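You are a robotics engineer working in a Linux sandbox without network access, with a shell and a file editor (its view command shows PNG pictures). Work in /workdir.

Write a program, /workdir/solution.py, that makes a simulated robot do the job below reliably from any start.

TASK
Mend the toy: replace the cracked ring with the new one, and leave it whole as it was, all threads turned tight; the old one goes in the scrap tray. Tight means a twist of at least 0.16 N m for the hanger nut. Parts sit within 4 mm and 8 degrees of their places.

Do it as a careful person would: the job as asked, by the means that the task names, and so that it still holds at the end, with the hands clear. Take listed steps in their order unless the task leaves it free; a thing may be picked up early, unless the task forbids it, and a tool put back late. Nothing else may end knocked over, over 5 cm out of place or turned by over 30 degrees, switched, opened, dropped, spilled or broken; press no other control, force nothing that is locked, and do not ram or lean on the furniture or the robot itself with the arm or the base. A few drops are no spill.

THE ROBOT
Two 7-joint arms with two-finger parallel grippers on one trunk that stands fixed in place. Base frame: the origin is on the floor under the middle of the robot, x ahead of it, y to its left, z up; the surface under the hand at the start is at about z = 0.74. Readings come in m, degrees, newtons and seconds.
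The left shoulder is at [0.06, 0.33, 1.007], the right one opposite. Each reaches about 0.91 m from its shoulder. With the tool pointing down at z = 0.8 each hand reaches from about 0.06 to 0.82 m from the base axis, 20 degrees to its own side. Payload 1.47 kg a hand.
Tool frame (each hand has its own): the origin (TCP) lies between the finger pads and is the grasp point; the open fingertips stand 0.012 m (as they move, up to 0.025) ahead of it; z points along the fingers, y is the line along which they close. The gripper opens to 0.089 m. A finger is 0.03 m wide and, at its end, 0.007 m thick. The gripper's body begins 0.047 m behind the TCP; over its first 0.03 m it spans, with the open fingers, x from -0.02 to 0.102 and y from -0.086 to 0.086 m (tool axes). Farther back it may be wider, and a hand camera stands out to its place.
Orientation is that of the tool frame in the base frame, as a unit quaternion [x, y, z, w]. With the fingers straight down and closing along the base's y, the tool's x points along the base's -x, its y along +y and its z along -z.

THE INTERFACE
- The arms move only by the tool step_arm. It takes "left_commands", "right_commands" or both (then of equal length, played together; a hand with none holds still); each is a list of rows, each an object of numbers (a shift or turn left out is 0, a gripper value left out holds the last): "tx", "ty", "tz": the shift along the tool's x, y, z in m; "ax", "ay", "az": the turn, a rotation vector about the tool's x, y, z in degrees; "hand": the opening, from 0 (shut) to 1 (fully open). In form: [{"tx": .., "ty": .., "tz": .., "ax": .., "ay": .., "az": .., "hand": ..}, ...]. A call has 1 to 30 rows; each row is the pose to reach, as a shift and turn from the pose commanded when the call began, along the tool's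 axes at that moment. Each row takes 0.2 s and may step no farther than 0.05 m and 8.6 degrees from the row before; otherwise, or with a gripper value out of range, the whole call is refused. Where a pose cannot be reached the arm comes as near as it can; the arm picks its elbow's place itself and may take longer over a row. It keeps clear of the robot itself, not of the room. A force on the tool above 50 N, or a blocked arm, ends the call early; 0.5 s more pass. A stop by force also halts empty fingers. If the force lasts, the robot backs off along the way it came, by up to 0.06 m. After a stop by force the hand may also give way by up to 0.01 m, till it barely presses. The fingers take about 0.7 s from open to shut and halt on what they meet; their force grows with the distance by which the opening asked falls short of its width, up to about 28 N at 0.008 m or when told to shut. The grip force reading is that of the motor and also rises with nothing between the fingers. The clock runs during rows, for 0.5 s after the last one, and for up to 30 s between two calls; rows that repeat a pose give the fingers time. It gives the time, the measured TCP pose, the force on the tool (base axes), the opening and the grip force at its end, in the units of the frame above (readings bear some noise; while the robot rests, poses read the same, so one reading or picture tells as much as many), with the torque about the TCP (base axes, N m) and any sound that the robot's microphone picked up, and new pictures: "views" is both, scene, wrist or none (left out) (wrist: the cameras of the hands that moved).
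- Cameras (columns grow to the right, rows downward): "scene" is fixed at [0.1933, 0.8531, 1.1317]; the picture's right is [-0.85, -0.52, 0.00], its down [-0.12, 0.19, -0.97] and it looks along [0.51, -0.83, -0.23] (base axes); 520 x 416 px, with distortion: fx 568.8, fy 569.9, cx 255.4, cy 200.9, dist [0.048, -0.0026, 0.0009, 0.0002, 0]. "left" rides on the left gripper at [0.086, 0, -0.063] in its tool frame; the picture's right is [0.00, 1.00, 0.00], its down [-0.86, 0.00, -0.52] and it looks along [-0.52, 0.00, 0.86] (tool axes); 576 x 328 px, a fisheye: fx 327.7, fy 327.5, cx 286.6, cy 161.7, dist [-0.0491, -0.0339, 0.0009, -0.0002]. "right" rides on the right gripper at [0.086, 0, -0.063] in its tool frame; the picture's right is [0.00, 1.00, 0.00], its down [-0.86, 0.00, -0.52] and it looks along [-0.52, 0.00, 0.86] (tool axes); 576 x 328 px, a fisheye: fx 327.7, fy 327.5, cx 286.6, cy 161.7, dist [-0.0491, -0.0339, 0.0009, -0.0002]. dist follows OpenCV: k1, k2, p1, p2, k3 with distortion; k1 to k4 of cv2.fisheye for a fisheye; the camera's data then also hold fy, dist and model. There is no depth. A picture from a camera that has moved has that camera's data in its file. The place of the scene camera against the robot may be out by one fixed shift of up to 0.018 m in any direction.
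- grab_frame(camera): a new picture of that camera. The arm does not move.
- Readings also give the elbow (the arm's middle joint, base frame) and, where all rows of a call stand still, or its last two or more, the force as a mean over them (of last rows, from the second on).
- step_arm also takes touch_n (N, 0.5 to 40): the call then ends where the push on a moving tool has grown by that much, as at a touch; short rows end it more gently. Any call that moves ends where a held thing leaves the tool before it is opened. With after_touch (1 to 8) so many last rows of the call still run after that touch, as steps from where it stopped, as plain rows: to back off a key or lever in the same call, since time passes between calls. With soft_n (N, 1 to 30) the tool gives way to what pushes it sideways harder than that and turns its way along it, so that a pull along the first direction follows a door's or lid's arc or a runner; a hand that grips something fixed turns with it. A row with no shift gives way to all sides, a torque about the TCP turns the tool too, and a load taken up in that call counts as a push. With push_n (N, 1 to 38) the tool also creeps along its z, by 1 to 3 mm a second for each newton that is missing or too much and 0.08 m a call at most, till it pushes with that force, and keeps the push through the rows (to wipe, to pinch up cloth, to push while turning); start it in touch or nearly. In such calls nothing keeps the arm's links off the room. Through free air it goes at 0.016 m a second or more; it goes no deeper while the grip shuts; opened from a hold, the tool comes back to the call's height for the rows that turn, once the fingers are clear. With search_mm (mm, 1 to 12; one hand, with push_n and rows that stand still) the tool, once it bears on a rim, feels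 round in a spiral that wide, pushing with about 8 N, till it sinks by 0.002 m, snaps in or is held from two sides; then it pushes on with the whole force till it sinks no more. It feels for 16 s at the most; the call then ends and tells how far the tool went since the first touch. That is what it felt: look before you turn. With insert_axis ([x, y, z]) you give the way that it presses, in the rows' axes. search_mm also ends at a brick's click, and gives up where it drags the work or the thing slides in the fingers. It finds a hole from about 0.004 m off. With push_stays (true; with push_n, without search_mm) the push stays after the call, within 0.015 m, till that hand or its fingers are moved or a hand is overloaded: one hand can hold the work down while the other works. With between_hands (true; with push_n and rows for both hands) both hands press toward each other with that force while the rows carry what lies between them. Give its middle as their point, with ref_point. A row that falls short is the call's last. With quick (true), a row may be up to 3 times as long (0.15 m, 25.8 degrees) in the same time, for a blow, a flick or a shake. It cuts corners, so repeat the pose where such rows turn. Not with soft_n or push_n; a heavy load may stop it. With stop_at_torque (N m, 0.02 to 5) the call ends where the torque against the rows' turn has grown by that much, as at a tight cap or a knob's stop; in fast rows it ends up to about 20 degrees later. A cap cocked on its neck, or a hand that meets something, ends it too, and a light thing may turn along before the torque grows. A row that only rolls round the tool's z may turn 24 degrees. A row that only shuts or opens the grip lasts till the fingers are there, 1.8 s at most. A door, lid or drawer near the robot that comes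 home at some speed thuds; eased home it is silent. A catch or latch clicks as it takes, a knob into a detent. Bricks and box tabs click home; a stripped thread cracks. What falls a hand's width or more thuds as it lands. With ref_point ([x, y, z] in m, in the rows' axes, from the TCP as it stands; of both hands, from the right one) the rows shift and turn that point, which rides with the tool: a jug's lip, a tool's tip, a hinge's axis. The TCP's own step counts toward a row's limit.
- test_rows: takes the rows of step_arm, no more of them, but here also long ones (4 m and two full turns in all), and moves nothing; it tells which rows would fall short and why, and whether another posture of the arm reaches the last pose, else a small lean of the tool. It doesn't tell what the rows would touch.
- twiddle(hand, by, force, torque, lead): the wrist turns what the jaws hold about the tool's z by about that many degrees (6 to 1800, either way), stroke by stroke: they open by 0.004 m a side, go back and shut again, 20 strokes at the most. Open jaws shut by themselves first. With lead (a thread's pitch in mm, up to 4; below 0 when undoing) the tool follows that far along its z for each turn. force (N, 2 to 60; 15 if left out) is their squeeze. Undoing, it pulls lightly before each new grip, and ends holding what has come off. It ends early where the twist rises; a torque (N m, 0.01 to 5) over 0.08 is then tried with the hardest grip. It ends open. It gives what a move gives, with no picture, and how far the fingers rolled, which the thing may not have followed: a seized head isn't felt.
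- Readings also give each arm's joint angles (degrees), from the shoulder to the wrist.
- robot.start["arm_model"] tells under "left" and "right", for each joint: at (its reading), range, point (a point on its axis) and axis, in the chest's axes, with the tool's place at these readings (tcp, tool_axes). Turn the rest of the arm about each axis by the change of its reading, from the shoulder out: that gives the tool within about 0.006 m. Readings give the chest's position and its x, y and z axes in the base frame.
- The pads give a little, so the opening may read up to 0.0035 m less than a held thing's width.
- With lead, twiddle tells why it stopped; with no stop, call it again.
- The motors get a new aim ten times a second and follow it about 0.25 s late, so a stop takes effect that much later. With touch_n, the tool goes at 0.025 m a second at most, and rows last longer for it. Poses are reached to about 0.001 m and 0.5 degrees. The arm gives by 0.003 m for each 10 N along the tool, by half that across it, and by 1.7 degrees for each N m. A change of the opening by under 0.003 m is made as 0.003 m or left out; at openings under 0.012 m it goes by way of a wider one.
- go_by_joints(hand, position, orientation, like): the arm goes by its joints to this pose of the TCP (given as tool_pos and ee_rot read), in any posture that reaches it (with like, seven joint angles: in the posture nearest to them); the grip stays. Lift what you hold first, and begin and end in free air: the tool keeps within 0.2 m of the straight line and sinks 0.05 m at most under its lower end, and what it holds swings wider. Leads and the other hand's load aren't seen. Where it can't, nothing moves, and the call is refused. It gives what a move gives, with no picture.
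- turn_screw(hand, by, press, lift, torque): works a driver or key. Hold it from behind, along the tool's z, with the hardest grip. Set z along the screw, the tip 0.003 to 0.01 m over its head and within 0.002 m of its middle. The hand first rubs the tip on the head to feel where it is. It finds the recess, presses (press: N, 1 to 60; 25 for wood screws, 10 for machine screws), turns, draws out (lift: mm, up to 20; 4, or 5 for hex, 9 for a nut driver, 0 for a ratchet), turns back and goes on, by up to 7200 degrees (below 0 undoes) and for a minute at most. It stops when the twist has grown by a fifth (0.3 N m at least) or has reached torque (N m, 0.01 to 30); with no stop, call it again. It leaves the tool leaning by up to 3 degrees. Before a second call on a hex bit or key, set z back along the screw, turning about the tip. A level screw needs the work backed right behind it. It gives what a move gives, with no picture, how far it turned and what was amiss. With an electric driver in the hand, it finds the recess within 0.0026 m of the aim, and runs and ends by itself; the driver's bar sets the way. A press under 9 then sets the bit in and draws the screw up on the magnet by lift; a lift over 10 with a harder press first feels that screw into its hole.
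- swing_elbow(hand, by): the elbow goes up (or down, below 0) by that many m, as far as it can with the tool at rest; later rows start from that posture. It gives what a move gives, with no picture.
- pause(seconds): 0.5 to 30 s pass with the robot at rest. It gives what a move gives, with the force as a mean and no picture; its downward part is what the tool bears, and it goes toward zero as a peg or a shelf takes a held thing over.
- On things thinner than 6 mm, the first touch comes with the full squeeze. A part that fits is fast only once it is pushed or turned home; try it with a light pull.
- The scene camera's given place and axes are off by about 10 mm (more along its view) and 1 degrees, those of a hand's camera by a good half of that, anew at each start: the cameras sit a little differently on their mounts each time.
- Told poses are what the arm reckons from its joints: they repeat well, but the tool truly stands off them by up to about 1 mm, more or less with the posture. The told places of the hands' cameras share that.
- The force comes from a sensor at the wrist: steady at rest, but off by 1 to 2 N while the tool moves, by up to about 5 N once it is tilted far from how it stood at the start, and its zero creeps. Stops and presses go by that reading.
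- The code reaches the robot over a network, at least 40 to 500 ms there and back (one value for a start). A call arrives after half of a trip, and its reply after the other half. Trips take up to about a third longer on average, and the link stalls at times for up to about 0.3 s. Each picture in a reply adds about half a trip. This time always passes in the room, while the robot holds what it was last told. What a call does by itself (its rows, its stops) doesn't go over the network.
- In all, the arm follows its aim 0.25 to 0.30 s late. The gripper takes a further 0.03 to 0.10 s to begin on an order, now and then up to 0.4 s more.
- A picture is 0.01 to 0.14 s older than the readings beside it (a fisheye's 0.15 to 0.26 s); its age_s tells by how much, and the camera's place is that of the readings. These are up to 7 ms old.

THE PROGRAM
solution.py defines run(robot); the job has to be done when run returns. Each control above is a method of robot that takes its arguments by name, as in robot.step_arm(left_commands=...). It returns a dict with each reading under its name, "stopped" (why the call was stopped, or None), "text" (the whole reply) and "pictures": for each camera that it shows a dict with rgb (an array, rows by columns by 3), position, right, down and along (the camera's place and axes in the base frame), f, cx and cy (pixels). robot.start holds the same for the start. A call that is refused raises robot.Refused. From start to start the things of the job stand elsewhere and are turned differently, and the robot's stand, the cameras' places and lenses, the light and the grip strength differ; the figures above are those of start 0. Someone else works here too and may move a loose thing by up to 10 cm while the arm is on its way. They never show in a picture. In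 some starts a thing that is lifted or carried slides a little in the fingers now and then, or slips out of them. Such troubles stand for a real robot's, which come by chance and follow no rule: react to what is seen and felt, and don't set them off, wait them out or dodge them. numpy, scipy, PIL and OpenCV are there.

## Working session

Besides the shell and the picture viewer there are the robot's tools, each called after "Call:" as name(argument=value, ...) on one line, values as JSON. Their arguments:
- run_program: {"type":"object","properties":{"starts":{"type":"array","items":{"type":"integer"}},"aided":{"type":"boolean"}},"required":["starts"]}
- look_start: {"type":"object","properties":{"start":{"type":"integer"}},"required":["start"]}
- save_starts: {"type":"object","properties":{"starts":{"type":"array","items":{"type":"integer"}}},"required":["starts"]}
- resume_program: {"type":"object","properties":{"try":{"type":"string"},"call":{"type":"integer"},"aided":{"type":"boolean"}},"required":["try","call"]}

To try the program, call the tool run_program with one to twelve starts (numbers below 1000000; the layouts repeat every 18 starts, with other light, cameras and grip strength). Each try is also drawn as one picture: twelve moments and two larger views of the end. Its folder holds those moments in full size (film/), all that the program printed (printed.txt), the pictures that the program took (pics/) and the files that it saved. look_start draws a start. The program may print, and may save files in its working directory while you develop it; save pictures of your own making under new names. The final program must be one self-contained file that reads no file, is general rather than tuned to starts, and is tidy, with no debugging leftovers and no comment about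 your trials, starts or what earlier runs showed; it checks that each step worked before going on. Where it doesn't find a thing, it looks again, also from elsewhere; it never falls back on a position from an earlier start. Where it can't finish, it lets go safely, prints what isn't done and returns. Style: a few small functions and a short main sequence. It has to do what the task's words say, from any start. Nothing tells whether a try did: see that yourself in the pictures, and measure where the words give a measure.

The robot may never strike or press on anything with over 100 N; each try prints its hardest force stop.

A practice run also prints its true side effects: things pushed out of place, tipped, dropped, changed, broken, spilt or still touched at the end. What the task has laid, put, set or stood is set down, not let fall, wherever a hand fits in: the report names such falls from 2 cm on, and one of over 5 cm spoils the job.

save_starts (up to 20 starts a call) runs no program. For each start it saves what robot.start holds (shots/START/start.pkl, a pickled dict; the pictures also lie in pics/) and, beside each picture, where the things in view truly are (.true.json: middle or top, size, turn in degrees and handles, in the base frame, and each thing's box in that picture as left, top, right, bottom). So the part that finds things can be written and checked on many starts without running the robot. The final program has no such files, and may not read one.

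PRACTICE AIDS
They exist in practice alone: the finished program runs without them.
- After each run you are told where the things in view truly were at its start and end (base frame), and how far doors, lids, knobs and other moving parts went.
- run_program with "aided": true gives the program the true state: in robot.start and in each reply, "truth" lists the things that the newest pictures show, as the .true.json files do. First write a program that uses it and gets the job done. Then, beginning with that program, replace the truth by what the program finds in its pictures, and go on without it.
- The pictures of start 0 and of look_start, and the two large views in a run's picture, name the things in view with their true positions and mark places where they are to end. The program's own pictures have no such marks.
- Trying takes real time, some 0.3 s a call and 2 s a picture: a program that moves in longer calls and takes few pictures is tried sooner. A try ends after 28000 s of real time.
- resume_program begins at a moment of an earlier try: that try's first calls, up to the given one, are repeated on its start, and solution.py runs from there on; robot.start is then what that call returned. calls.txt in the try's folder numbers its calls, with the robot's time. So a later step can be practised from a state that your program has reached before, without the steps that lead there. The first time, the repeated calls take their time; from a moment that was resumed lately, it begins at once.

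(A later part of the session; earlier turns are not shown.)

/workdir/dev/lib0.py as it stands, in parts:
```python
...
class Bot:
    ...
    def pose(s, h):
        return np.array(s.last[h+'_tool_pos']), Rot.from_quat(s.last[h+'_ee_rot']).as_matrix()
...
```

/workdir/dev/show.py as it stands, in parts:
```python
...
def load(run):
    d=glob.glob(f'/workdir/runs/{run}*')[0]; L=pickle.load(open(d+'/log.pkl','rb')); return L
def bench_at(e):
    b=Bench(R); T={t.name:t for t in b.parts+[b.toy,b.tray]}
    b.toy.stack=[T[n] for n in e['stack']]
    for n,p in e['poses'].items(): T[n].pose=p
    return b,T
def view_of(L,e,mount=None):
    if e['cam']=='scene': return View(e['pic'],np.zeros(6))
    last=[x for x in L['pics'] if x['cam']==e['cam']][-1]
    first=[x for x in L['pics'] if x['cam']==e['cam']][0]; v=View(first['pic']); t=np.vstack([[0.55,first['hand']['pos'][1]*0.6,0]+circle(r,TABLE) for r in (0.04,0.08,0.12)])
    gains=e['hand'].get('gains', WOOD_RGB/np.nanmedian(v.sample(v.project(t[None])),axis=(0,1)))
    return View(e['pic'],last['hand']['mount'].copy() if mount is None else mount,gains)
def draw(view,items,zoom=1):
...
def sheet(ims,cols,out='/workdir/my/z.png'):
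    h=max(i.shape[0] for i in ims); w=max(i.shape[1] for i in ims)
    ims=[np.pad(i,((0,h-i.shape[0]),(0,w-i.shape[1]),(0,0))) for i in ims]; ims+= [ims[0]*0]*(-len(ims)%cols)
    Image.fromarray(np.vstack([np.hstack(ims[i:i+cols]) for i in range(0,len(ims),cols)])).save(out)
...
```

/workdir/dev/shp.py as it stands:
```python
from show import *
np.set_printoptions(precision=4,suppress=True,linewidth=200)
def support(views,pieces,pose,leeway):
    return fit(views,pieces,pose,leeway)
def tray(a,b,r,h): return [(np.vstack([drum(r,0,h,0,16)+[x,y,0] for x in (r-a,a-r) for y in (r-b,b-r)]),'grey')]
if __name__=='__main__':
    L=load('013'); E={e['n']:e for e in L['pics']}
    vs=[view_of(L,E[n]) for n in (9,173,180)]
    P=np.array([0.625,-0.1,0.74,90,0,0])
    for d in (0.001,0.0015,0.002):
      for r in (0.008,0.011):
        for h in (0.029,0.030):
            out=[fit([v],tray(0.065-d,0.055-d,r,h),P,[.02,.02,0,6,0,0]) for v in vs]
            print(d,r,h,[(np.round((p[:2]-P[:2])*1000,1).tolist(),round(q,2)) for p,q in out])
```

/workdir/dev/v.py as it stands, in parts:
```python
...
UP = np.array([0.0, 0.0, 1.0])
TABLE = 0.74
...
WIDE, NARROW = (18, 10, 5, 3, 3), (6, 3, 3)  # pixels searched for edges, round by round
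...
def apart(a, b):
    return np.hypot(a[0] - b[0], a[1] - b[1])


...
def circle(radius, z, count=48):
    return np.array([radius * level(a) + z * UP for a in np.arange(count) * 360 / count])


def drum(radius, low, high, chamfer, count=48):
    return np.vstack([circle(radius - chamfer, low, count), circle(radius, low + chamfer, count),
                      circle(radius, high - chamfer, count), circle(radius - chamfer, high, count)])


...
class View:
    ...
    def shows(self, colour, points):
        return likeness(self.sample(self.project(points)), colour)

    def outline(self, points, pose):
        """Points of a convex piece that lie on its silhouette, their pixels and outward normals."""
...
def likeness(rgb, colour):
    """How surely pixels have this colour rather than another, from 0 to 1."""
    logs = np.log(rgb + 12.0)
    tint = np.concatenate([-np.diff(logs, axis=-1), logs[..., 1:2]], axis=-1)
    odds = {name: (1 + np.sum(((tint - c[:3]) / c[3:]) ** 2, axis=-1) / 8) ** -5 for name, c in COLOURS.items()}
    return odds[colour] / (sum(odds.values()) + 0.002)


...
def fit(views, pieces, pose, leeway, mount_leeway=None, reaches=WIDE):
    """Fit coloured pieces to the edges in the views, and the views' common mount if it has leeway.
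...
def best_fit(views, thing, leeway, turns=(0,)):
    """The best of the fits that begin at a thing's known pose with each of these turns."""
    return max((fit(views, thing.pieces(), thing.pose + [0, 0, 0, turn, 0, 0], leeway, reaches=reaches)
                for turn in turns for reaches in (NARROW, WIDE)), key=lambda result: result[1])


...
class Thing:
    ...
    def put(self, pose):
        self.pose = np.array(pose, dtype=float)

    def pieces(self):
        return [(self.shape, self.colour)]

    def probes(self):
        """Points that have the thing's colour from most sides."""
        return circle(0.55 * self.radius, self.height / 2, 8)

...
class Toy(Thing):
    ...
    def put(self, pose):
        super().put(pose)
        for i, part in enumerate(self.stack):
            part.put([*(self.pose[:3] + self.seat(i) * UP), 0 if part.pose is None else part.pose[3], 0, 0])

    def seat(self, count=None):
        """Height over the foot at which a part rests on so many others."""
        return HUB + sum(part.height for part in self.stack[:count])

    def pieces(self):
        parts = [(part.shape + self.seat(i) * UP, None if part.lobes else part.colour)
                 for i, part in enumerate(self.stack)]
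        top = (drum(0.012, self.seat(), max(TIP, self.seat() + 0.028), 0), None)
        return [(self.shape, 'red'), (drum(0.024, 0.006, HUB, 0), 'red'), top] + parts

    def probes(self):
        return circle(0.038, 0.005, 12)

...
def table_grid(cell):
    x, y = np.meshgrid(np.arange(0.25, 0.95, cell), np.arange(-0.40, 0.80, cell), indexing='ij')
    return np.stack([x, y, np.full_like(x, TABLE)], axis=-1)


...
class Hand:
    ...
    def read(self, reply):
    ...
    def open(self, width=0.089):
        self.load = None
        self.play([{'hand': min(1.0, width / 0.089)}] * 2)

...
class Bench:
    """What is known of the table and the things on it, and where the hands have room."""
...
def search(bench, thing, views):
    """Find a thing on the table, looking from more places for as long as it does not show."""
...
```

View /workdir/my/z.png

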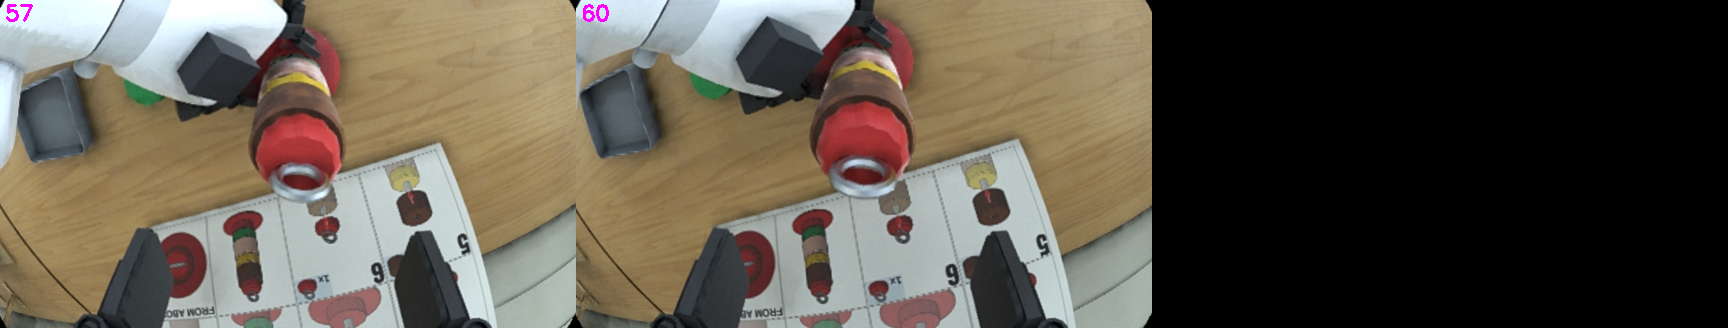

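```bash
cd /workdir/dev && cat t14.py | head -40; cat > t15.py <<'E'
from show import *
import re, v
def cases(pat, runs='01[56]'):
    for d in sorted(glob.glob(f'/workdir/runs/{runs}*')):
        L=pickle.load(open(d+'/log.pkl','rb')); txt=open(d+'/log.txt').read().split('\n')
        press=False; ns={}
        for l in txt:
            if 'release_foot' in l: press=False
            if re.search(r'\* step_arm right  \[',l): press=True
            m=re.match(r'\s*(\d+)\s+\S+\s+locate '+pat,l)
            if m: ns[int(m.group(1))]=press
        for e in L['pics']:
            if e['n'] in ns and e['cam']!='scene': yield d.split('/')[-1],L,e,ns[e['n']]
if __name__=='__main__':
  for name,L,e,press in cases('toy'):
    if not press: continue
    b,T=bench_at(e); view=view_of(L,e); t=e['truth'].get('toy spindle')
    if not t: continue
    out=[]
    p,s=best_fit([view],b.toy,[.02,.02,0,0,0,0]); out+= [np.round((p[:2]-t['centre'][:2])*1000,1),round(s,2)]
    if b.nut in b.toy.stack:
        pcs=b.toy.pieces(); pcs[-1]=(np.vstack([drum(0.0223,0,0.0145,0),circle(0.0183,0.0195)])+b.toy.seat(4)*UP,'red')
        r=[fit([view],pcs,b.toy.pose,[.02,.02,0,0,0,0],reaches=k) for k in (NARROW,WIDE)]
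        p,s=max(r,key=lambda x:x[1]); out+= [np.round((p[:2]-t['centre'][:2])*1000,1),round(s,2),[round(x[1],2) for x in r]]
    print(name,e['n'],len(e['stack']),'prior',np.round((b.toy.pose[:2]-t['centre'][:2])*1000,1),*out)
E
python3 t15.py
```

```text
from shp import *
import glob
NM={'toy': 'toy spindle', 'new ring': 'ring', 'pink lick': 'pink salt lick', 'brown lick': 'brown molasses lick'}
data=[]
for d in sorted(glob.glob('/workdir/runs/01[56]*')):
    L=pickle.load(open(d+'/log.pkl','rb'))
    for e in L['pics']:
        if e['hand'] and e['hand']['load'] and e['cam']=='left' and e['hand']['pos'][2]>0.95 and e['hand']['load']!='toy' and e['hand']['pitch']<50:
            data.append((d[-8:],e,view_of(L,e)))
pickle.dump(data,open('/tmp/inhand.pkl','wb'))
def ev(name,shape):
    out=[]
    for d,e,v in data:
        if e['hand']['load']!=name: continue
        b,T=bench_at(e); t=T[name]; t.shape=shape
        p,q=best_fit([v],t,[.01,.01,.01,4 if t.lobes else 0,6,6])
        tr=e['truth'].get(NM.get(name,name)); ts=e['truth'].get('toy spindle') or [x for x in e['truth'].values() if abs(x['centre'][0]-b.toy.pose[0])<0.01][0]
        R=Rotation.from_euler('z',-e['hand']['heading'],degrees=True)
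        rel=R.apply([*((p[:2]-b.toy.pose[:2])-(np.array(tr['centre'][:2])-ts['centre'][:2])),p[2]-tr['foot_top_z'][0]])*1e3
        h=R.apply(p[:3]-e['hand']['pos'])*1e3
        relnom=rel[:2]-(h[:2]-[3,0])
        tl=R.apply([p[4],p[5],0])
        out.append([*rel,*relnom,q,*tl[:2]])
    out=np.array(out); return np.round(out.mean(0),2), np.round(out.std(0),2)[:5], len(out)
np.set_printoptions(precision=2)
for name,sh in (('new ring',drum(.0275,0,.026,.002,8)),('yellow roller',drum(.0275,0,.026,.002,8)),('pink lick',drum(.028,0,.042,.002)),('brown lick',drum(.028,0,.042,.002))):
    print(name,*ev(name,sh))
for R,c,H in ((27.5,3,26),(27.5,4,26),(27,3,26),(27.5,3,25.5),(28,4,26)):
    for name in ('new ring','yellow roller'): print(R,c,H,name,*ev(name,drum(R/1e3,0,H/1e3,c/1e3,8)))
015_start0 57 5 prior [-3.1 -4.2] [0.2 0.3] 0.46 [0.1 0.4] 0.42 [np.float64(0.09), np.float64(0.42)]
015_start0 60 5 prior [0.2 0.4] [-0.2  0.3] 0.45 [-0.3  0.5] 0.39 [np.float64(0.39), np.float64(0.39)]
015_start0 411 4 prior [-2.4 -6.1] [-0.5  0.8] 0.42
015_start0 468 4 prior [-4. -4.] [-0.   0.9] 0.44
015_start16 81 5 prior [-2.1 -6.9] [-0.2 -0.6] 0.47 [-0.9 -0.5] 0.45 [np.float64(0.25), np.float64(0.45)]
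015_start16 85 5 prior [-0.2 -0.6] [-0.4 -0.5] 0.46 [-1.  -0.3] 0.42 [np.float64(0.42), np.float64(0.42)]
015_start16 403 4 prior [-1.5 -6.1] [-0.8  0.5] 0.46
016_start38 58 5 prior [-2.7 -6.9] [-1.6 -0.8] 0.44 [-1.9 -0.7] 0.37 [np.float64(0.17), np.float64(0.37)]
016_start38 62 5 prior [-1.6 -0.8] [-1.6 -0.5] 0.46 [-1.9 -0.3] 0.42 [np.float64(0.4), np.float64(0.42)]
016_start38 422 4 prior [-3.9 -6.9] [-1.5 -0.4] 0.45
016_start41 58 5 prior [-3.5 -1.5] [-0.7 -0.3] 0.48 [-1.   0.1] 0.46 [np.float64(0.46), np.float64(0.46)]
016_start41 61 5 prior [-0.7 -0.3] [-0.6 -0.4] 0.46 [-0.8 -0.1] 0.47 [np.float64(0.47), np.float64(0.47)]
016_start41 396 4 prior [-5.3 -4.9] [-0.4 -0.3] 0.43
016_start45 57 5 prior [-1.5 -6.4] [11.3 -4.6] 0.16 [ 5.3 -3.4] 0.24 [np.float64(0.18), np.float64(0.24)]
016_start45 60 5 prior [11.3 -4.6] [ 5.3 -3.3] 0.27 [10.7 -4. ] 0.2 [np.float64(0.2), np.float64(0.17)]
016_start45 368 4 prior [-1.5 -2.2] [-0.2 -0.1] 0.41
016_start47 57 5 prior [-2.2 -1.6] [-1.5 -1.4] 0.8 [-1.5 -1.3] 0.78 [np.float64(0.78), np.float64(0.78)]
016_start47 60 5 prior [-1.5 -1.4] [-1.6 -1.2] 0.78 [-1.6 -1.1] 0.74 [np.float64(0.74), np.float64(0.74)]
016_start47 413 4 prior [-1.5 -1.8] [-0.9 -1. ] 0.42
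016_start47 532 4 prior [-2.7 -2.6] [-0.9 -1. ] 0.47
016_start48 77 5 prior [-3.8 -7.9] [-1.5 -1.8] 0.49 [-2.2 -1.5] 0.45 [np.float64(0.27), np.float64(0.45)]
016_start48 80 5 prior [-1.5 -1.8] [-2.  -1.6] 0.48 [-2.2 -1.5] 0.45 [np.float64(0.45), np.float64(0.44)]
016_start48 382 4 prior [-2.8 -6. ] [-1.8 -1. ] 0.53
016_start53 57 5 prior [-4.8 -8. ] [-0.7 -0.9] 0.45 [-1.  -0.7] 0.41 [np.float64(0.09), np.float64(0.41)]
016_start53 60 5 prior [-0.7 -0.9] [-0.  -0.4] 0.47 [-0.4 -0.2] 0.44 [np.float64(0.44), np.float64(0.44)]
016_start53 374 4 prior [-4.5 -6.7] [-1.1 -0.4] 0.48
```

```bash
cd /workdir/dev && cat > t16.py <<'E'
from t15 import *
ims=[]
for run,n in (('016_start45',57),('016_start45',60),('016_start53',57)):
    L=load(run); e=[x for x in L['pics'] if x['n']==n][0]
    b,T=bench_at(e); view=view_of(L,e); t=e['truth']['toy spindle']
    pcs=b.toy.pieces(); pcs[-1]=(np.vstack([drum(0.0223,0,0.0145,0),circle(0.0183,0.0195)])+b.toy.seat(4)*UP,'red')
    pose=np.array([*t['centre'][:2],TABLE,0,0,0])
    print(fit([view],pcs,pose,[.02,.02,0,0,0,0],reaches=NARROW)[1], view.mount.round(4))
    ims.append(draw(view,[(pcs,pose)],3)[:700,600:1200])
    for c in ('red','brown','yellow'):
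        pass
    lk=np.dstack([likeness(view.rgb,c) for c in ('red','brown','wood')])
    ims.append(cv2.resize((lk*255).astype(np.uint8),None,fx=3,fy=3)[:700,600:1200])
sheet([ims[i] for i in (0,2,4,1,3,5)],3)
E
python3 t16.py
```

```text
0.4057429875357748 [ 0.001  -0.0023 -0.0041 -0.0064 -0.0013 -0.0029]
0.4139091504009302 [ 0.001  -0.0023 -0.0041 -0.0064 -0.0013 -0.0029]
0.41958393664449095 [-0.0001  0.0019  0.0016 -0.0007 -0.0057 -0.0006]
```

View /workdir/my/z.png

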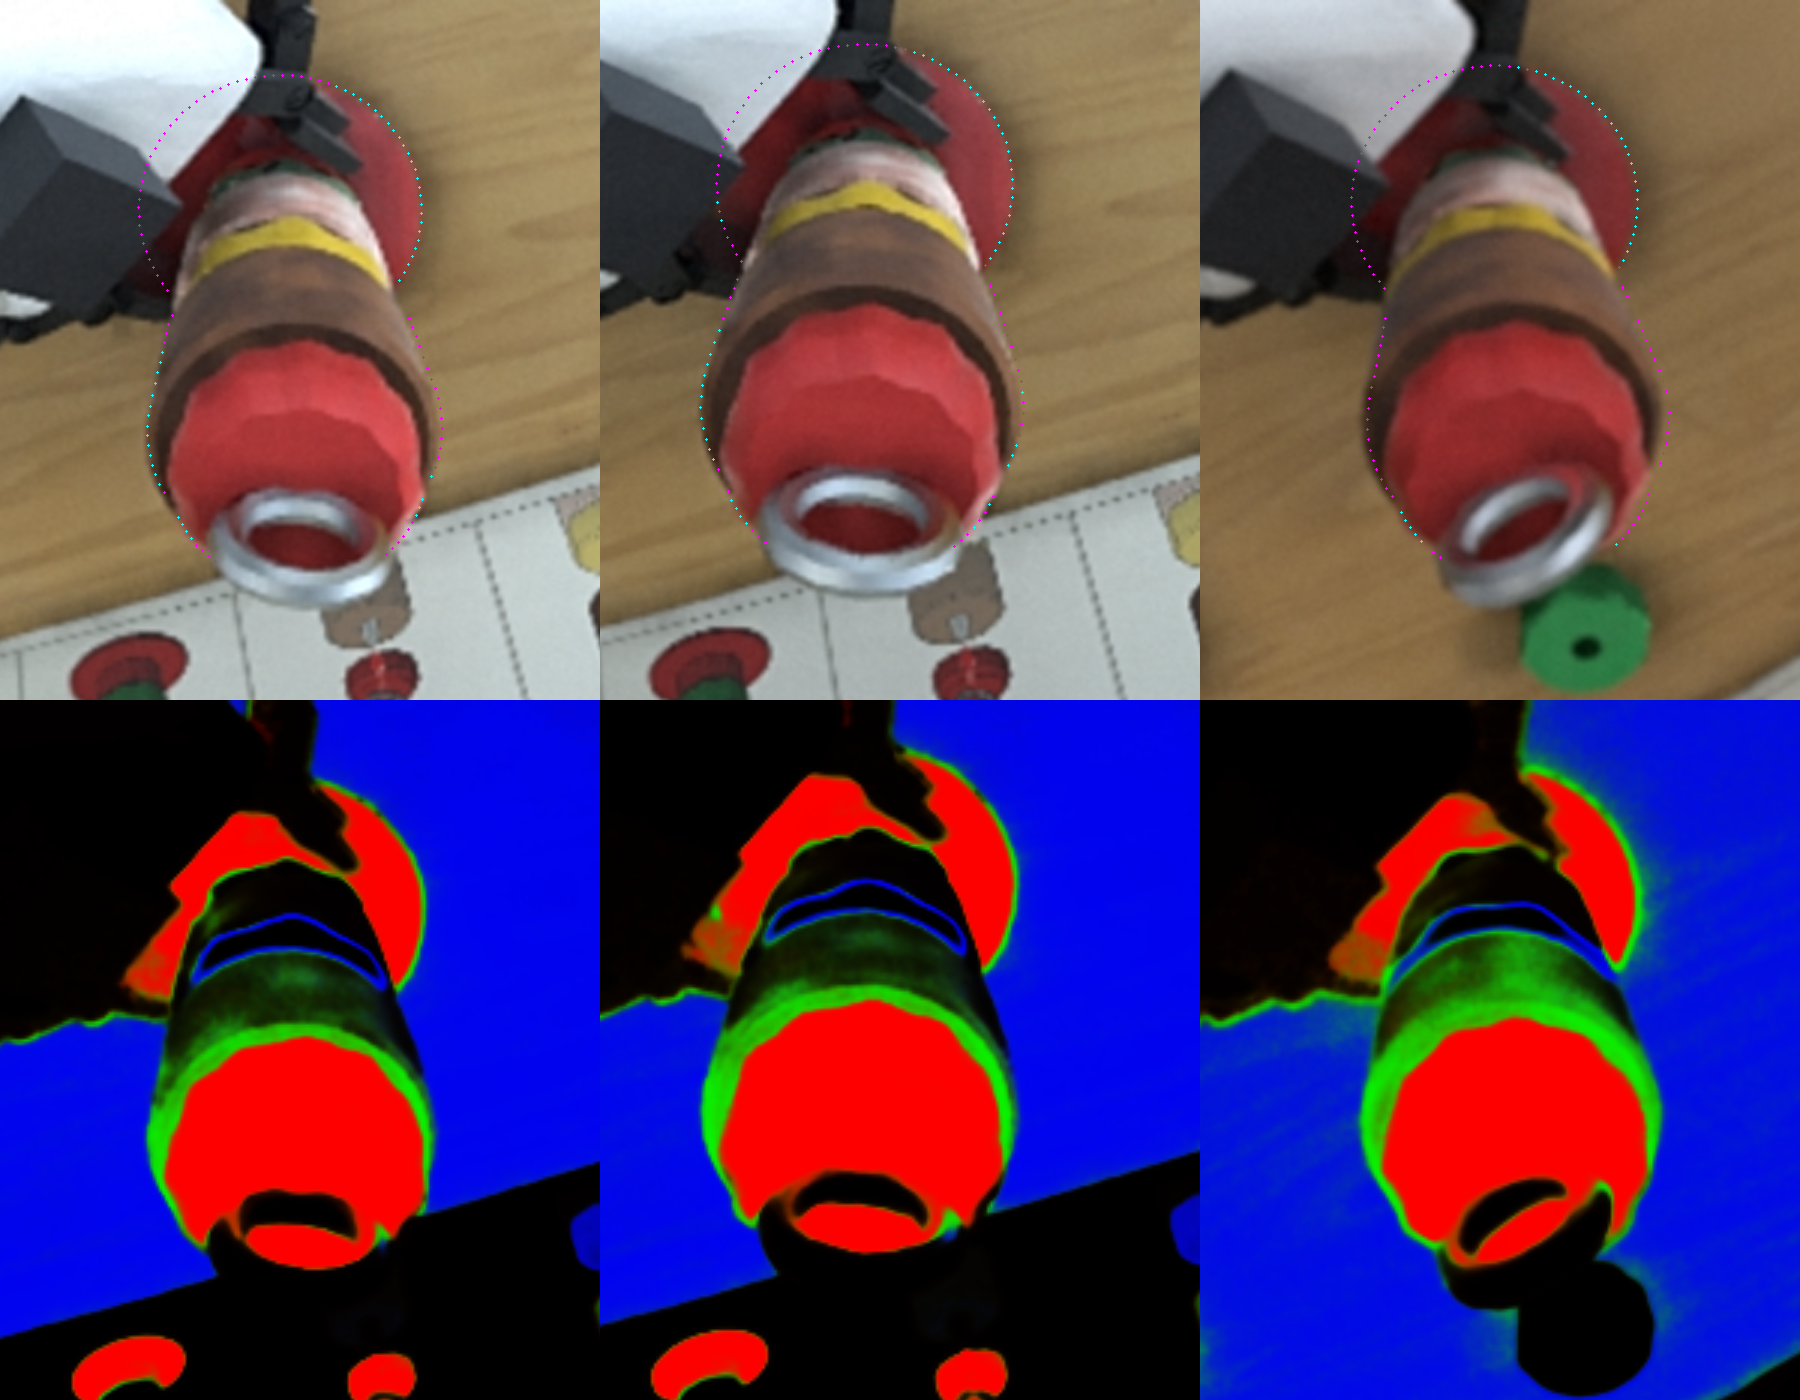

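```bash
cd /workdir/dev && cat > t17.py <<'E'
from show import *
import re, v
NM={'toy': 'toy spindle', 'new ring': 'ring', 'pink lick': 'pink salt lick', 'brown lick': 'brown molasses lick'}
def score_map(thing, views, margin):
    grid = table_grid(0.01)
    grid = (grid if margin is None else grid[margin > 0]).reshape(-1, 1, 3)
    around = grid + circle(thing.radius + 0.018, thing.height / 3, 12)
    grounds = ('wood',) if margin is None or thing.colour == 'grey' else ('wood', 'grey')
    score, count = 0, 1; per=[]
    for view in views:
        inside = view.shows(thing.colour, grid + thing.probes())
        outside = np.nan_to_num(sum(view.shows(ground, around) for ground in grounds))
        per.append((np.nan_to_num(inside).mean(1), outside.mean(1)))
        score = score + np.nan_to_num(inside).mean(1) * outside.mean(1)
        count = count + np.isfinite(inside).mean(1)
    return grid[:,0], score/count, per
def surveys(runs='01[56]'):
    for d in sorted(glob.glob(f'/workdir/runs/{runs}*')):
        L=pickle.load(open(d+'/log.pkl','rb')); P=L['pics']
        first=True
        for i,e in enumerate(P):
            if e['cam']=='scene':
                es=[P[i+1],P[i+2],e]; vs=[view_of(L,x,np.zeros(6) if first else None) for x in es]
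                truth={}
                for x in es: truth.update(x['truth'])
                yield d.split('/')[-1],L,e,vs,truth,(None if first else L['margin'])
                first=False
if __name__=='__main__':
  for name,L,e,vs,truth,margin in surveys():
    b=Bench(R); out=[]
    for t in [b.toy,b.tray]+b.parts:
        tr=truth.get(NM.get(t.name,t.name))
        if not tr or (t in b.parts and tr['foot_top_z'][0]>0.755): continue
        g,s,per=score_map(t,vs,margin); near=np.linalg.norm(g[:,:2]-tr['centre'][:2],axis=1)<0.04
        k=np.argmax(s*~near); j=np.argmax(s*near)
        out.append(f"{t.name[:5]} {s[near].max():.2f}/{s[k]:.2f}"+(' '+' '.join(f'{a[j]:.1f}*{o[j]:.1f}' for a,o in per) if s[j]<0.27 else ''))
    print(name,e['n'],' | '.join(out))
E
python3 t17.py
```

```text
015_start0 7 toy 0.40/0.17 | scrap 0.39/0.35 | new r 0.52/0.23
015_start0 323 toy 0.39/0.16 | scrap 0.33/0.23 | crack 0.48/0.23 | brown 0.38/0.23 | hange 0.40/0.33
015_start0 425 toy 0.37/0.17 | scrap 0.39/0.23 | crack 0.47/0.23
015_start0 494 toy 0.42/0.17 | scrap 0.32/0.25 | crack 0.47/0.23
015_start16 7 toy 0.19/0.15 0.7*0.8 0.0*0.0 0.1*0.0 | new r 0.43/0.13
015_start16 445 toy 0.20/0.15 0.7*0.8 0.0*0.0 0.3*0.1 | crack 0.23/0.17 0.0*0.9 0.9*0.9 0.0*0.4
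016_start38 7 toy 0.23/0.12 0.7*0.7 0.6*0.5 0.6*0.1 | scrap 0.41/0.31 | new r 0.46/0.15
016_start38 318 toy 0.26/0.11 0.7*0.8 0.5*0.5 0.6*0.2 | scrap 0.39/0.17 | crack 0.49/0.26 | yello 0.31/0.08 | brown 0.25/0.11 0.8*0.9 0.0*0.0 0.9*0.1 | hange 0.28/0.25
016_start38 448 toy 0.27/0.11 0.8*0.7 0.6*0.5 0.6*0.2 | scrap 0.39/0.17 | crack 0.49/0.26
016_start41 7 toy 0.36/0.19 | scrap 0.39/0.26 | new r 0.54/0.19
016_start41 363 toy 0.37/0.19 | scrap 0.35/0.18 | crack 0.49/0.23 | hange 0.42/0.32
016_start41 420 toy 0.36/0.19 | scrap 0.36/0.19 | crack 0.49/0.22
016_start45 7 toy 0.34/0.15 | scrap 0.43/0.27 | new r 0.57/0.16
016_start45 391 toy 0.35/0.16 | scrap 0.35/0.20 | crack 0.40/0.31
016_start47 7 toy 0.22/0.15 0.7*0.8 0.5*0.4 0.0*0.7 | scrap 0.28/0.24 | new r 0.42/0.16
016_start47 178 toy 0.36/0.21 | scrap 0.31/0.24 | crack 0.38/0.16 | new r 0.42/0.16 | pink  0.21/0.19 0.4*0.6 0.0*0.0 0.9*0.5 | yello 0.31/0.21 | brown 0.26/0.25 0.8*0.8 0.0*0.0 0.4*0.4 | hange 0.25/0.27 0.9*0.9 0.0*0.0 0.0*0.7
016_start47 263 toy 0.21/0.18 0.7*0.8 0.3*0.4 0.2*0.7 | scrap 0.27/0.17 | crack 0.38/0.18 | pink  0.24/0.16 0.9*0.6 0.0*0.0 0.2*0.6 | yello 0.28/0.21 | brown 0.27/0.24 | hange 0.23/0.19 0.9*0.8 0.0*0.0 0.0*0.5
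016_start47 426 toy 0.21/0.15 0.7*0.8 0.5*0.4 0.1*0.7 | scrap 0.30/0.18 | crack 0.38/0.17
016_start47 466 toy 0.22/0.17 0.7*0.8 0.5*0.4 0.2*0.7 | scrap 0.26/0.16 0.7*0.3 0.9*0.9 0.1*0.4 | crack 0.37/0.17 | hange 0.25/0.19 0.8*0.9 0.0*0.0 0.0*0.7
016_start47 496 toy 0.21/0.15 0.5*0.9 0.5*0.5 0.1*0.6 | scrap 0.27/0.16 | crack 0.38/0.17 | hange 0.25/0.20 0.8*0.9 0.0*0.0 0.0*0.8
016_start47 556 toy 0.23/0.15 0.6*0.9 0.4*0.5 0.2*0.6 | scrap 0.26/0.16 0.7*0.3 0.8*0.9 0.1*0.5 | crack 0.35/0.18
016_start48 7 toy 0.22/0.13 0.7*0.8 0.0*0.0 0.2*0.3 | new r 0.46/0.17
016_start48 425 toy 0.21/0.12 0.7*0.8 0.0*0.3 0.3*0.3 | crack 0.25/0.22 0.0*0.8 0.9*0.8 0.4*0.6
016_start53 7 toy 0.28/0.13 | scrap 0.36/0.28 | new r 0.43/0.11
016_start53 398 toy 0.26/0.16 0.7*0.8 0.4*0.5 0.5*0.2 | scrap 0.26/0.17 0.8*0.5 0.3*0.7 0.6*0.6 | crack 0.39/0.25
```

```bash
cd /workdir/dev && cat > t18.py <<'E'
from t17 import *
import copy
def hide(view,toy,grow=5):
    v2=copy.copy(view); mask=np.zeros(view.rgb.shape[:2],np.uint8)
    for points,_ in toy.pieces():
        px=view.outline(points,toy.pose)[1]
        cv2.fillConvexPoly(mask,cv2.convexHull(px.astype(np.int32)),1)
    mask=cv2.dilate(mask,np.ones((grow,grow),np.uint8))
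    v2.rgb=view.rgb.copy(); v2.rgb[mask>0]=np.nan; return v2
def score_map2(thing, views, margin, k=1.0, base=1):
    grid = table_grid(0.01)
    grid = (grid if margin is None else grid[margin > 0]).reshape(-1, 1, 3)
    around = grid + circle(thing.radius + 0.018, thing.height / 3, 12)
    grounds = ('wood',) if margin is None or thing.colour == 'grey' else ('wood', 'grey')
    score, count = 0, base; per=[]
    for view in views:
        inside = np.nan_to_num(view.shows(thing.colour, grid + thing.probes())).mean(1)
        against = np.nan_to_num(view.shows('wood', grid + thing.probes())).mean(1)
        outside = np.nan_to_num(sum(view.shows(ground, around) for ground in grounds)).mean(1)
        per.append((inside, outside, against))
        score = score + inside**2 * outside
        count = count + inside + k*against
    return grid[:,0], score/count, per
if __name__=='__main__':
  worst={}
  for name,L,e,vs,truth,margin in surveys():
    b=Bench(R); out=[]
    tt=truth['toy spindle']; b.toy.stack=[p for p in b.parts if truth.get(NM.get(p.name,p.name),{}).get('foot_top_z',[1])[0]>0.755 and (p is not b.new or margin is not None)]
    b.toy.stack=[p for p in b.toy.stack if NM.get(p.name,p.name) in truth]
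    b.toy.put([*tt['centre'][:2],TABLE,0,0,0])
    hv=[hide(x,b.toy) for x in vs]
    for t in [b.toy,b.tray]+b.parts:
        tr=truth.get(NM.get(t.name,t.name))
        if not tr or (t in b.parts and tr['foot_top_z'][0]>0.755): continue
        g,s,per=score_map2(t,vs if t is b.toy else hv,margin,2); near=np.linalg.norm(g[:,:2]-tr['centre'][:2],axis=1)<0.05
        k=np.argmax(s*~near); j=np.argmax(s*near)
        out.append(f"{t.name[:5]} {s[near].max():.2f}/{s[k]:.2f}"+(f' {g[k,:2].round(2)} '+' '.join(f'{a[j]:.1f}*{o[j]:.1f}-{c[j]:.1f}' for a,o,c in per)+' vs '+' '.join(f'{a[k]:.1f}*{o[k]:.1f}-{c[k]:.1f}' for a,o,c in per) if s[j]<1.6*s[k] else ''))
    print(name,e['n'],' | '.join(out))
E
python3 t18.py
```

```text
015_start0 7 toy 0.34/0.12 | scrap 0.34/0.27 [ 0.65 -0.15] 1.0*0.3-0.0 0.9*0.9-0.0 0.7*0.5-0.0 vs 1.0*0.4-0.0 0.6*0.7-0.3 0.9*0.6-0.0 | new r 0.52/0.10
015_start0 323 toy 0.31/0.05 | scrap 0.32/0.13 | crack 0.47/0.27 | brown 0.32/0.14 | hange 0.38/0.03
015_start0 425 toy 0.33/0.09 | scrap 0.37/0.12 | crack 0.47/0.26
015_start0 494 toy 0.37/0.11 | scrap 0.31/0.13 | crack 0.46/0.26
015_start16 7 toy 0.22/0.13 | new r 0.55/0.02
015_start16 445 toy 0.20/0.14 [0.82 0.28] 0.7*0.8-0.0 0.0*0.1-0.0 0.2*0.1-0.1 vs 0.9*0.6-0.0 0.0*0.4-0.5 0.0*0.2-0.2 | crack 0.42/0.24
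016_start38 7 toy 0.19/0.06 | scrap 0.39/0.18 | new r 0.46/0.06
016_start38 318 toy 0.21/0.04 | scrap 0.36/0.09 | crack 0.47/0.28 | yello 0.33/0.04 | brown 0.23/0.04 | hange 0.30/0.01
016_start38 448 toy 0.22/0.04 | scrap 0.37/0.09 | crack 0.48/0.28
016_start41 7 toy 0.31/0.05 | scrap 0.37/0.18 | new r 0.51/0.02
016_start41 363 toy 0.32/0.06 | scrap 0.32/0.10 | crack 0.48/0.11 | hange 0.42/0.02
016_start41 420 toy 0.33/0.05 | scrap 0.32/0.10 | crack 0.48/0.12
016_start45 7 toy 0.30/0.05 | scrap 0.42/0.19 | new r 0.56/0.11
016_start45 391 toy 0.32/0.04 | scrap 0.31/0.15 | crack 0.41/0.30 [ 0.57 -0.08] 0.9*0.8-0.0 0.5*0.3-0.0 0.9*0.7-0.0 vs 0.5*0.7-0.0 0.1*0.6-0.0 0.9*0.7-0.0
016_start47 7 toy 0.14/0.12 [0.52 0.06] 0.7*0.8-0.0 0.5*0.4-0.0 0.0*0.7-0.7 vs 0.0*0.5-0.5 0.0*0.8-0.8 0.9*0.6-0.0 | scrap 0.28/0.13 | new r 0.36/0.14
016_start47 178 toy 0.29/0.12 | scrap 0.30/0.17 | crack 0.30/0.07 | new r 0.35/0.14 | pink  0.16/0.15 [0.48 0.37] 0.9*0.5-0.0 0.0*0.0-0.0 0.3*0.5-0.4 vs 0.0*0.6-0.6 0.0*0.0-0.0 0.9*0.5-0.0 | yello 0.24/0.14 | brown 0.19/0.15 [0.56 0.37] 0.8*0.7-0.0 0.0*0.0-0.0 0.1*0.3-0.4 vs 0.0*0.7-0.9 0.0*0.0-0.0 1.0*0.6-0.0 | hange 0.18/0.16 [0.5  0.25] 0.9*0.9-0.0 0.0*0.0-0.0 0.0*0.7-0.8 vs 0.0*0.9-0.9 0.0*0.1-0.0 1.0*0.6-0.0
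016_start47 263 toy 0.13/0.12 [0.52 0.06] 0.7*0.8-0.0 0.3*0.4-0.0 0.0*0.7-0.7 vs 0.0*0.7-0.7 0.2*0.8-0.8 0.9*0.6-0.0 | scrap 0.25/0.09 | crack 0.36/0.10 | pink  0.18/0.13 [0.47 0.36] 0.9*0.6-0.0 0.0*0.0-0.0 0.2*0.6-0.5 vs 0.0*0.3-0.7 0.0*0.0-0.0 0.9*0.5-0.0 | yello 0.22/0.15 [0.7  0.28] 1.0*0.8-0.0 0.0*0.0-0.0 0.1*0.6-0.8 vs 0.0*0.7-0.9 0.0*0.2-0.0 1.0*0.6-0.0 | brown 0.18/0.15 [0.56 0.37] 0.8*0.7-0.0 0.0*0.0-0.0 0.4*0.5-0.5 vs 0.1*0.7-0.9 0.0*0.0-0.0 1.0*0.6-0.0 | hange 0.17/0.06
016_start47 426 toy 0.14/0.12 [0.52 0.06] 0.7*0.8-0.0 0.5*0.4-0.0 0.1*0.7-0.6 vs 0.0*0.4-0.5 0.0*0.8-0.8 0.9*0.6-0.0 | scrap 0.25/0.09 | crack 0.35/0.09
016_start47 466 toy 0.14/0.12 [0.52 0.06] 0.7*0.8-0.0 0.3*0.4-0.0 0.0*0.7-0.7 vs 0.0*0.5-0.5 0.0*0.8-0.8 0.9*0.7-0.0 | scrap 0.26/0.08 | crack 0.42/0.10 | hange 0.17/0.16 [0.5  0.28] 0.8*0.9-0.0 0.0*0.0-0.0 0.0*0.8-0.9 vs 0.0*0.8-0.9 0.0*0.0-0.0 1.0*0.6-0.0
016_start47 496 toy 0.13/0.10 [0.53 0.07] 0.7*0.9-0.0 0.4*0.4-0.0 0.0*0.7-0.6 vs 0.0*0.5-0.5 0.0*0.8-0.8 0.9*0.6-0.0 | scrap 0.27/0.09 | crack 0.41/0.11 | hange 0.17/0.15 [0.5  0.27] 0.8*0.9-0.0 0.0*0.0-0.0 0.0*0.8-0.9 vs 0.0*0.9-0.9 0.0*0.0-0.0 1.0*0.6-0.0
016_start47 556 toy 0.13/0.11 [ 0.55 -0.07] 0.6*0.9-0.0 0.4*0.5-0.1 0.2*0.6-0.6 vs 0.9*0.6-0.0 0.0*0.9-0.8 0.0*0.6-0.4 | scrap 0.27/0.08 | crack 0.32/0.09
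016_start48 7 toy 0.18/0.09 | new r 0.43/0.09
016_start48 425 toy 0.15/0.10 [0.72 0.36] 0.7*0.8-0.0 0.0*0.3-0.0 0.3*0.3-0.3 vs 0.1*0.6-0.5 0.0*0.0-0.0 0.9*0.3-0.0 | crack 0.40/0.29 [ 0.77 -0.02] 0.0*0.9-0.0 0.9*0.9-0.0 0.2*0.4-0.0 vs 0.0*0.8-0.0 0.4*0.7-0.0 0.9*0.6-0.0
016_start53 7 toy 0.22/0.11 | scrap 0.36/0.18 | new r 0.44/0.05
016_start53 398 toy 0.21/0.13 [0.64 0.14] 0.7*0.8-0.0 0.4*0.5-0.0 0.5*0.2-0.0 vs 0.9*0.7-0.0 0.0*0.9-0.9 0.0*0.6-0.3 | scrap 0.24/0.17 [0.91 0.53] 0.8*0.5-0.0 0.3*0.7-0.0 0.6*0.6-0.0 vs 0.8*0.6-0.0 0.0*0.0-0.0 0.4*0.0-0.0 | crack 0.39/0.32 [0.58 0.03] 0.9*0.8-0.0 0.8*0.3-0.0 0.8*0.7-0.0 vs 0.0*0.8-0.0 0.3*0.3-0.0 1.0*0.8-0.0
```

```bash
cd /workdir/dev && cat > t19.py <<'E'
from t18 import *
import time
def cands(t,views,margin,n=3):
    g,s,per=score_map2(t,views,margin,2); out=[]
    for _ in range(n):
        peak=np.linalg.norm(g-g[s.argmax()],axis=1)
        place=np.average(g,axis=0,weights=(peak<0.04)*(s+1e-3)**6); sc=s.max(); s=s*(peak>0.05)
        period=360/t.lobes if t.lobes else 0
        best=(None,0)
        for vw in views:
            t.put([*place,0,0,0])
            r=best_fit([vw],t,[.02,.02,0,period/3,0,0],np.arange(4)*period/4 if period else [0])
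            if r[1]>=best[1]: best=r
        out.append((place,sc,*best))
    return out
for name,L,e,vs,truth,margin in surveys():
    b=Bench(R); out=[]; t0=time.time()
    tt=truth['toy spindle']; stack=[p for p in b.parts if truth.get(NM.get(p.name,p.name),{}).get('foot_top_z',[0])[0]>0.755]
    vs=vs[:2]; hv=None
    for t in [b.toy,b.tray]+b.parts:
        tr=truth.get(NM.get(t.name,t.name))
        if not tr or t in stack: continue
        c=cands(t,hv or vs,margin)
        out.append(t.name[:5]+' '+' '.join(f"{'*' if apart(p,tr['centre'])<0.015 else ''}{sc:.2f}/{su:.2f}" for _,sc,p,su in c))
        if t is b.toy:
            b.toy.stack=stack; b.toy.put([*tt['centre'][:2],TABLE,0,0,0]); hv=[hide(x,b.toy) for x in vs]
    print(name[4:],e['n'],' | '.join(out),f'{time.time()-t0:.0f}s')
E
python3 t19.py
```

```text
start0 7 toy *0.26/0.93 0.09/0.55 *0.05/0.93 | scrap *0.35/0.67 0.23/0.49 0.20/0.39 | new r *0.50/0.94 *0.03/0.94 *0.02/0.90 3s
start0 323 toy *0.29/0.96 *0.04/0.96 *0.03/0.96 | scrap *0.32/0.66 0.15/0.35 *0.10/0.58 | crack *0.50/0.83 *0.27/0.82 *0.02/0.82 | brown *0.27/0.79 0.05/0.11 0.04/0.32 | hange *0.38/0.79 0.01/0.07 0.01/0.22 4s
start0 425 toy *0.24/0.96 0.17/0.25 0.13/0.23 | scrap *0.40/0.87 *0.12/0.86 *0.08/0.86 | crack *0.51/0.77 *0.28/0.76 *0.02/0.78 3s
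start0 494 toy *0.23/0.92 0.05/0.08 *0.04/0.65 | scrap *0.32/0.69 0.15/0.33 *0.10/0.52 | crack *0.51/0.81 *0.29/0.81 *0.02/0.80 3s
start16 7 toy *0.25/0.70 0.15/0.46 *0.05/0.42 | new r *0.57/0.96 *0.02/0.96 *0.00/0.96 1s
start16 445 toy *0.24/0.76 0.16/0.42 0.05/0.04 | crack *0.42/0.84 *0.05/0.84 0.01/0.15 1s
start38 7 toy *0.23/0.97 0.07/0.53 *0.05/0.97 | scrap 0.41/0.80 0.18/0.80 0.13/0.26 | new r *0.47/0.97 *0.05/0.97 *0.03/0.97 3s
start38 318 toy *0.25/0.97 *0.04/0.97 0.03/0.08 | scrap *0.40/0.83 0.13/0.27 0.12/0.30 | crack *0.42/0.85 *0.16/0.81 0.03/0.34 | yello *0.44/0.78 0.01/0.00 0.01/0.00 | brown *0.32/0.85 0.05/0.14 0.02/0.22 | hange *0.40/0.73 0.01/0.13 0.00/0.07 4s
start38 448 toy *0.25/0.97 *0.04/0.97 *0.03/0.97 | scrap *0.41/0.83 0.13/0.28 0.11/0.27 | crack *0.43/0.87 *0.16/0.81 0.03/0.36 2s
start41 7 toy *0.30/0.69 *0.04/0.70 0.03/0.12 | scrap *0.35/0.59 0.21/0.56 0.11/0.25 | new r *0.58/0.93 *0.01/0.94 *0.00/0.94 3s
start41 363 toy *0.31/0.85 0.05/0.15 *0.04/0.70 | scrap *0.28/0.65 0.10/0.26 *0.08/0.65 | crack *0.48/0.88 *0.11/0.87 *0.02/0.87 | hange *0.36/0.77 0.01/0.21 0.01/0.17 3s
start41 420 toy *0.32/0.82 0.06/0.37 0.05/0.13 | scrap *0.30/0.70 0.10/0.26 *0.07/0.69 | crack *0.48/0.85 *0.10/0.82 *0.03/0.86 3s
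start45 7 toy *0.21/0.86 0.05/0.35 0.05/0.07 | scrap *0.41/0.87 0.19/0.28 *0.14/0.87 | new r *0.55/0.97 *0.01/0.97 0.00/0.12 3s
start45 391 toy *0.23/0.75 0.03/0.09 0.03/0.06 | scrap *0.29/0.89 0.15/0.27 0.12/0.22 | crack *0.38/0.78 *0.10/0.73 *0.04/0.71 3s
start47 7 toy *0.23/0.73 0.12/0.50 0.05/0.38 | scrap *0.33/0.72 0.14/0.43 *0.14/0.72 | new r *0.56/0.96 *0.03/0.96 *0.00/0.96 3s
start47 178 toy *0.44/0.81 *0.05/0.79 *0.04/0.80 | scrap *0.38/0.72 *0.19/0.67 0.11/0.28 | crack *0.48/0.81 0.01/0.46 *0.01/0.79 | new r *0.55/0.97 *0.02/0.97 0.02/0.11 | pink  *0.23/0.73 0.07/0.28 0.04/0.12 | yello *0.42/0.82 0.01/0.00 *0.01/0.81 | brown *0.29/0.88 0.07/0.09 0.05/0.23 | hange *0.35/0.83 0.04/0.27 0.02/0.31 6s
start47 263 toy *0.22/0.73 *0.03/0.73 *0.03/0.63 | scrap *0.34/0.74 0.11/0.29 *0.10/0.66 | crack *0.49/0.83 *0.12/0.83 *0.02/0.84 | pink  *0.28/0.73 0.07/0.30 0.05/0.22 | yello *0.40/0.88 *0.01/0.88 0.01/0.00 | brown *0.27/0.83 0.07/0.11 0.06/0.13 | hange *0.32/0.83 0.03/0.28 0.02/0.32 5s
start47 426 toy *0.21/0.79 0.19/0.24 0.16/0.21 | scrap *0.32/0.72 0.13/0.34 0.12/0.34 | crack *0.44/0.87 *0.08/0.87 *0.02/0.87 2s
start47 466 toy *0.23/0.74 *0.05/0.74 *0.04/0.74 | scrap *0.32/0.74 0.10/0.26 *0.09/0.53 | crack *0.48/0.88 *0.06/0.88 *0.04/0.76 | hange *0.34/0.84 0.03/0.30 0.02/0.28 3s
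start47 496 toy *0.20/0.75 *0.04/0.75 0.03/0.25 | scrap *0.32/0.73 0.11/0.26 *0.09/0.53 | crack *0.46/0.84 *0.06/0.84 *0.04/0.68 | hange *0.34/0.84 0.04/0.30 0.02/0.35 3s
start47 556 toy *0.20/0.74 0.13/0.50 *0.04/0.74 | scrap *0.32/0.75 0.11/0.27 0.09/0.24 | crack *0.38/0.85 *0.10/0.82 *0.02/0.85 3s
start48 7 toy *0.25/0.63 0.07/0.39 0.05/0.07 | new r 0.55/0.85 0.01/0.85 0.01/0.85 2s
start48 425 toy *0.21/0.78 *0.05/0.78 0.03/0.47 | crack *0.43/0.84 *0.05/0.83 0.00/0.16 1s
start53 7 toy *0.24/0.71 0.12/0.43 *0.05/0.69 | scrap *0.30/0.66 *0.18/0.65 0.14/0.24 | new r *0.49/0.90 *0.02/0.90 *0.01/0.90 3s
start53 398 toy *0.23/0.76 0.16/0.38 0.04/0.07 | scrap 0.21/0.26 *0.20/0.67 0.11/0.25 | crack *0.34/0.77 *0.09/0.76 *0.05/0.77 3s
```

```bash
cd /workdir/runs && for d in 0*; do [ -f $d/log.txt ] && grep -n -B4 -A1 "slipped" $d/log.txt | sed "s/^/$d /" | cut -c1-210; done | head -60; grep -h "Looking" 01[56]*/printed.txt
```

```text
014_start4 38-  88  288.7     locate toy [0.6652, 0.081] 0.76 err [0.2, -2.0, 0.0] yaw 151 true yaw -151.0 tilt 0
014_start4 39-  88  288.7     travel left [0.6162, 0.16, 0.85] -58.21 46
014_start4 40-  92  298.6     locate toy [0.6646, 0.0822] 0.88 err [-0.4, -0.8, 0.0] yaw 151 true yaw -151.0 tilt 0
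014_start4 41-  99  313.4    * step_arm left stopped in row 12 (left hand): the held thing left the tool; the commanded pose is now the meas [0.6629, 0.0843, 0.9453] [1.6, -0.4, 2.2] 0.0  
014_start4 42:  99  313.4    TROUBLE pick the brown lick slipped from the fingers support [0.45, 0.6, 0.76, 0.88] [[30.0, 20.0, -14.0, 107.0, 66.0, 35.0, 89.0], [33.0, -20.0, -20.0, 117.0, -7.0, 82.0, -144.0]]
014_start4 43-  99  313.4  survey
014_start4 --
014_start4 137- 283  686.0      locate yellow roller [0.511, 0.2584] 0.75 err [1.0, -2.6, 0.0] yaw 0 true yaw -140.0 tilt 0
014_start4 138- 290  700.3    bring_over_tip left -56.39 46
014_start4 139- 290  700.3     travel left [0.6106, 0.1601, 0.85] -56.39 46
014_start4 140- 291  701.5      * step_arm left stopped in row 3 (left hand): the held thing left the tool; the commanded pose is now the measu [0.5088, 0.2608, 0.8029] [0.3, -0.1, -0.6] 0.026  
014_start4 141: 291  701.5      TROUBLE travel the yellow roller slipped from the fingers support [0.77, 0.75, 0.77, 0.75] [[-77.0, 42.0, 68.0, 155.0, -10.0, -13.0, 122.0], [62.0, 30.0, -83.0, 86.0, -150.0, -91
014_start4 142- 291  701.5  survey
015_start0 139- 308  791.0      travel l [0.621, 0.473, 0.851] -48 46 [-24, 25, -3, 112, 63, 50, 60]
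015_start0 140- 309  791.0      locate brown lick [0.6506, 0.441] 0.69 err [-0.4, 1.0, 0.0] yaw 102 true yaw -103.0 tilt 0
015_start0 141- 314  804.1    bring_over_tip left -46.85 46
015_start0 142- 316  807.8      * step_arm left stopped in row 6 (left hand): the held thing left the tool; the commanded pose is now the measu [0.559, 0.3376, 0.8456] [0.0, 0.5, -0.4] 0.0  
015_start0 143: 316  807.8      TROUBLE travel the brown lick slipped from the fingers support [0.69, 0.69, 0.82, 0.69] [[-15.0, 10.0, 4.0, 135.0, 79.0, 36.0, 55.0], [21.0, -18.0, -10.0, 117.0, -3.0, 82.0, -147
015_start0 144- 316  807.8  survey
016_start47 73- 158  454.0      locate cracked ring [0.4652, 0.1175] 0.83 err [-1.8, -0.5, -0.0] yaw -0 true yaw -99.0 tilt 0
016_start47 74- 161  463.9      travel r [0.374, 0.099, 0.85] 12 46 [36, 14, 26, 130, -86, 37, -58]
016_start47 75- 162  463.9      locate toy [0.466, 0.1176] 0.83 err [-2.0, -0.4, -0.0] yaw 98 true yaw -98.0 tilt 0
016_start47 76- 171  491.1     * step_arm right stopped in row 11 (right hand): the held thing left the tool; the commanded pose is now the mea [0.48, -0.1608, 0.8037] [1.9, 0.5, 1.5] 0.0  
016_start47 77: 171  491.1     TROUBLE travel the cracked ring slipped from the fingers support [0.83, 0.83, 0.82, 0.83] [[-21.0, -19.0, 10.0, 117.0, 3.0, 81.0, 147.0], [13.0, 8.0, 10.0, 144.0, -129.0, 22.0, -3
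016_start47 78- 171  491.1  survey
Looking again: the brown lick slipped from the fingers.
Looking again: the hanger nut has shifted in the fingers.
Looking again: the left hand met something.
Looking again: the left hand was stopped.
Looking again: the cracked ring slipped from the fingers.
Looking again: the pink lick is not where it was.
Looking again: the hanger nut has shifted in the fingers.
Looking again: the left hand was stopped.
Looking again: the left hand was stopped.
```

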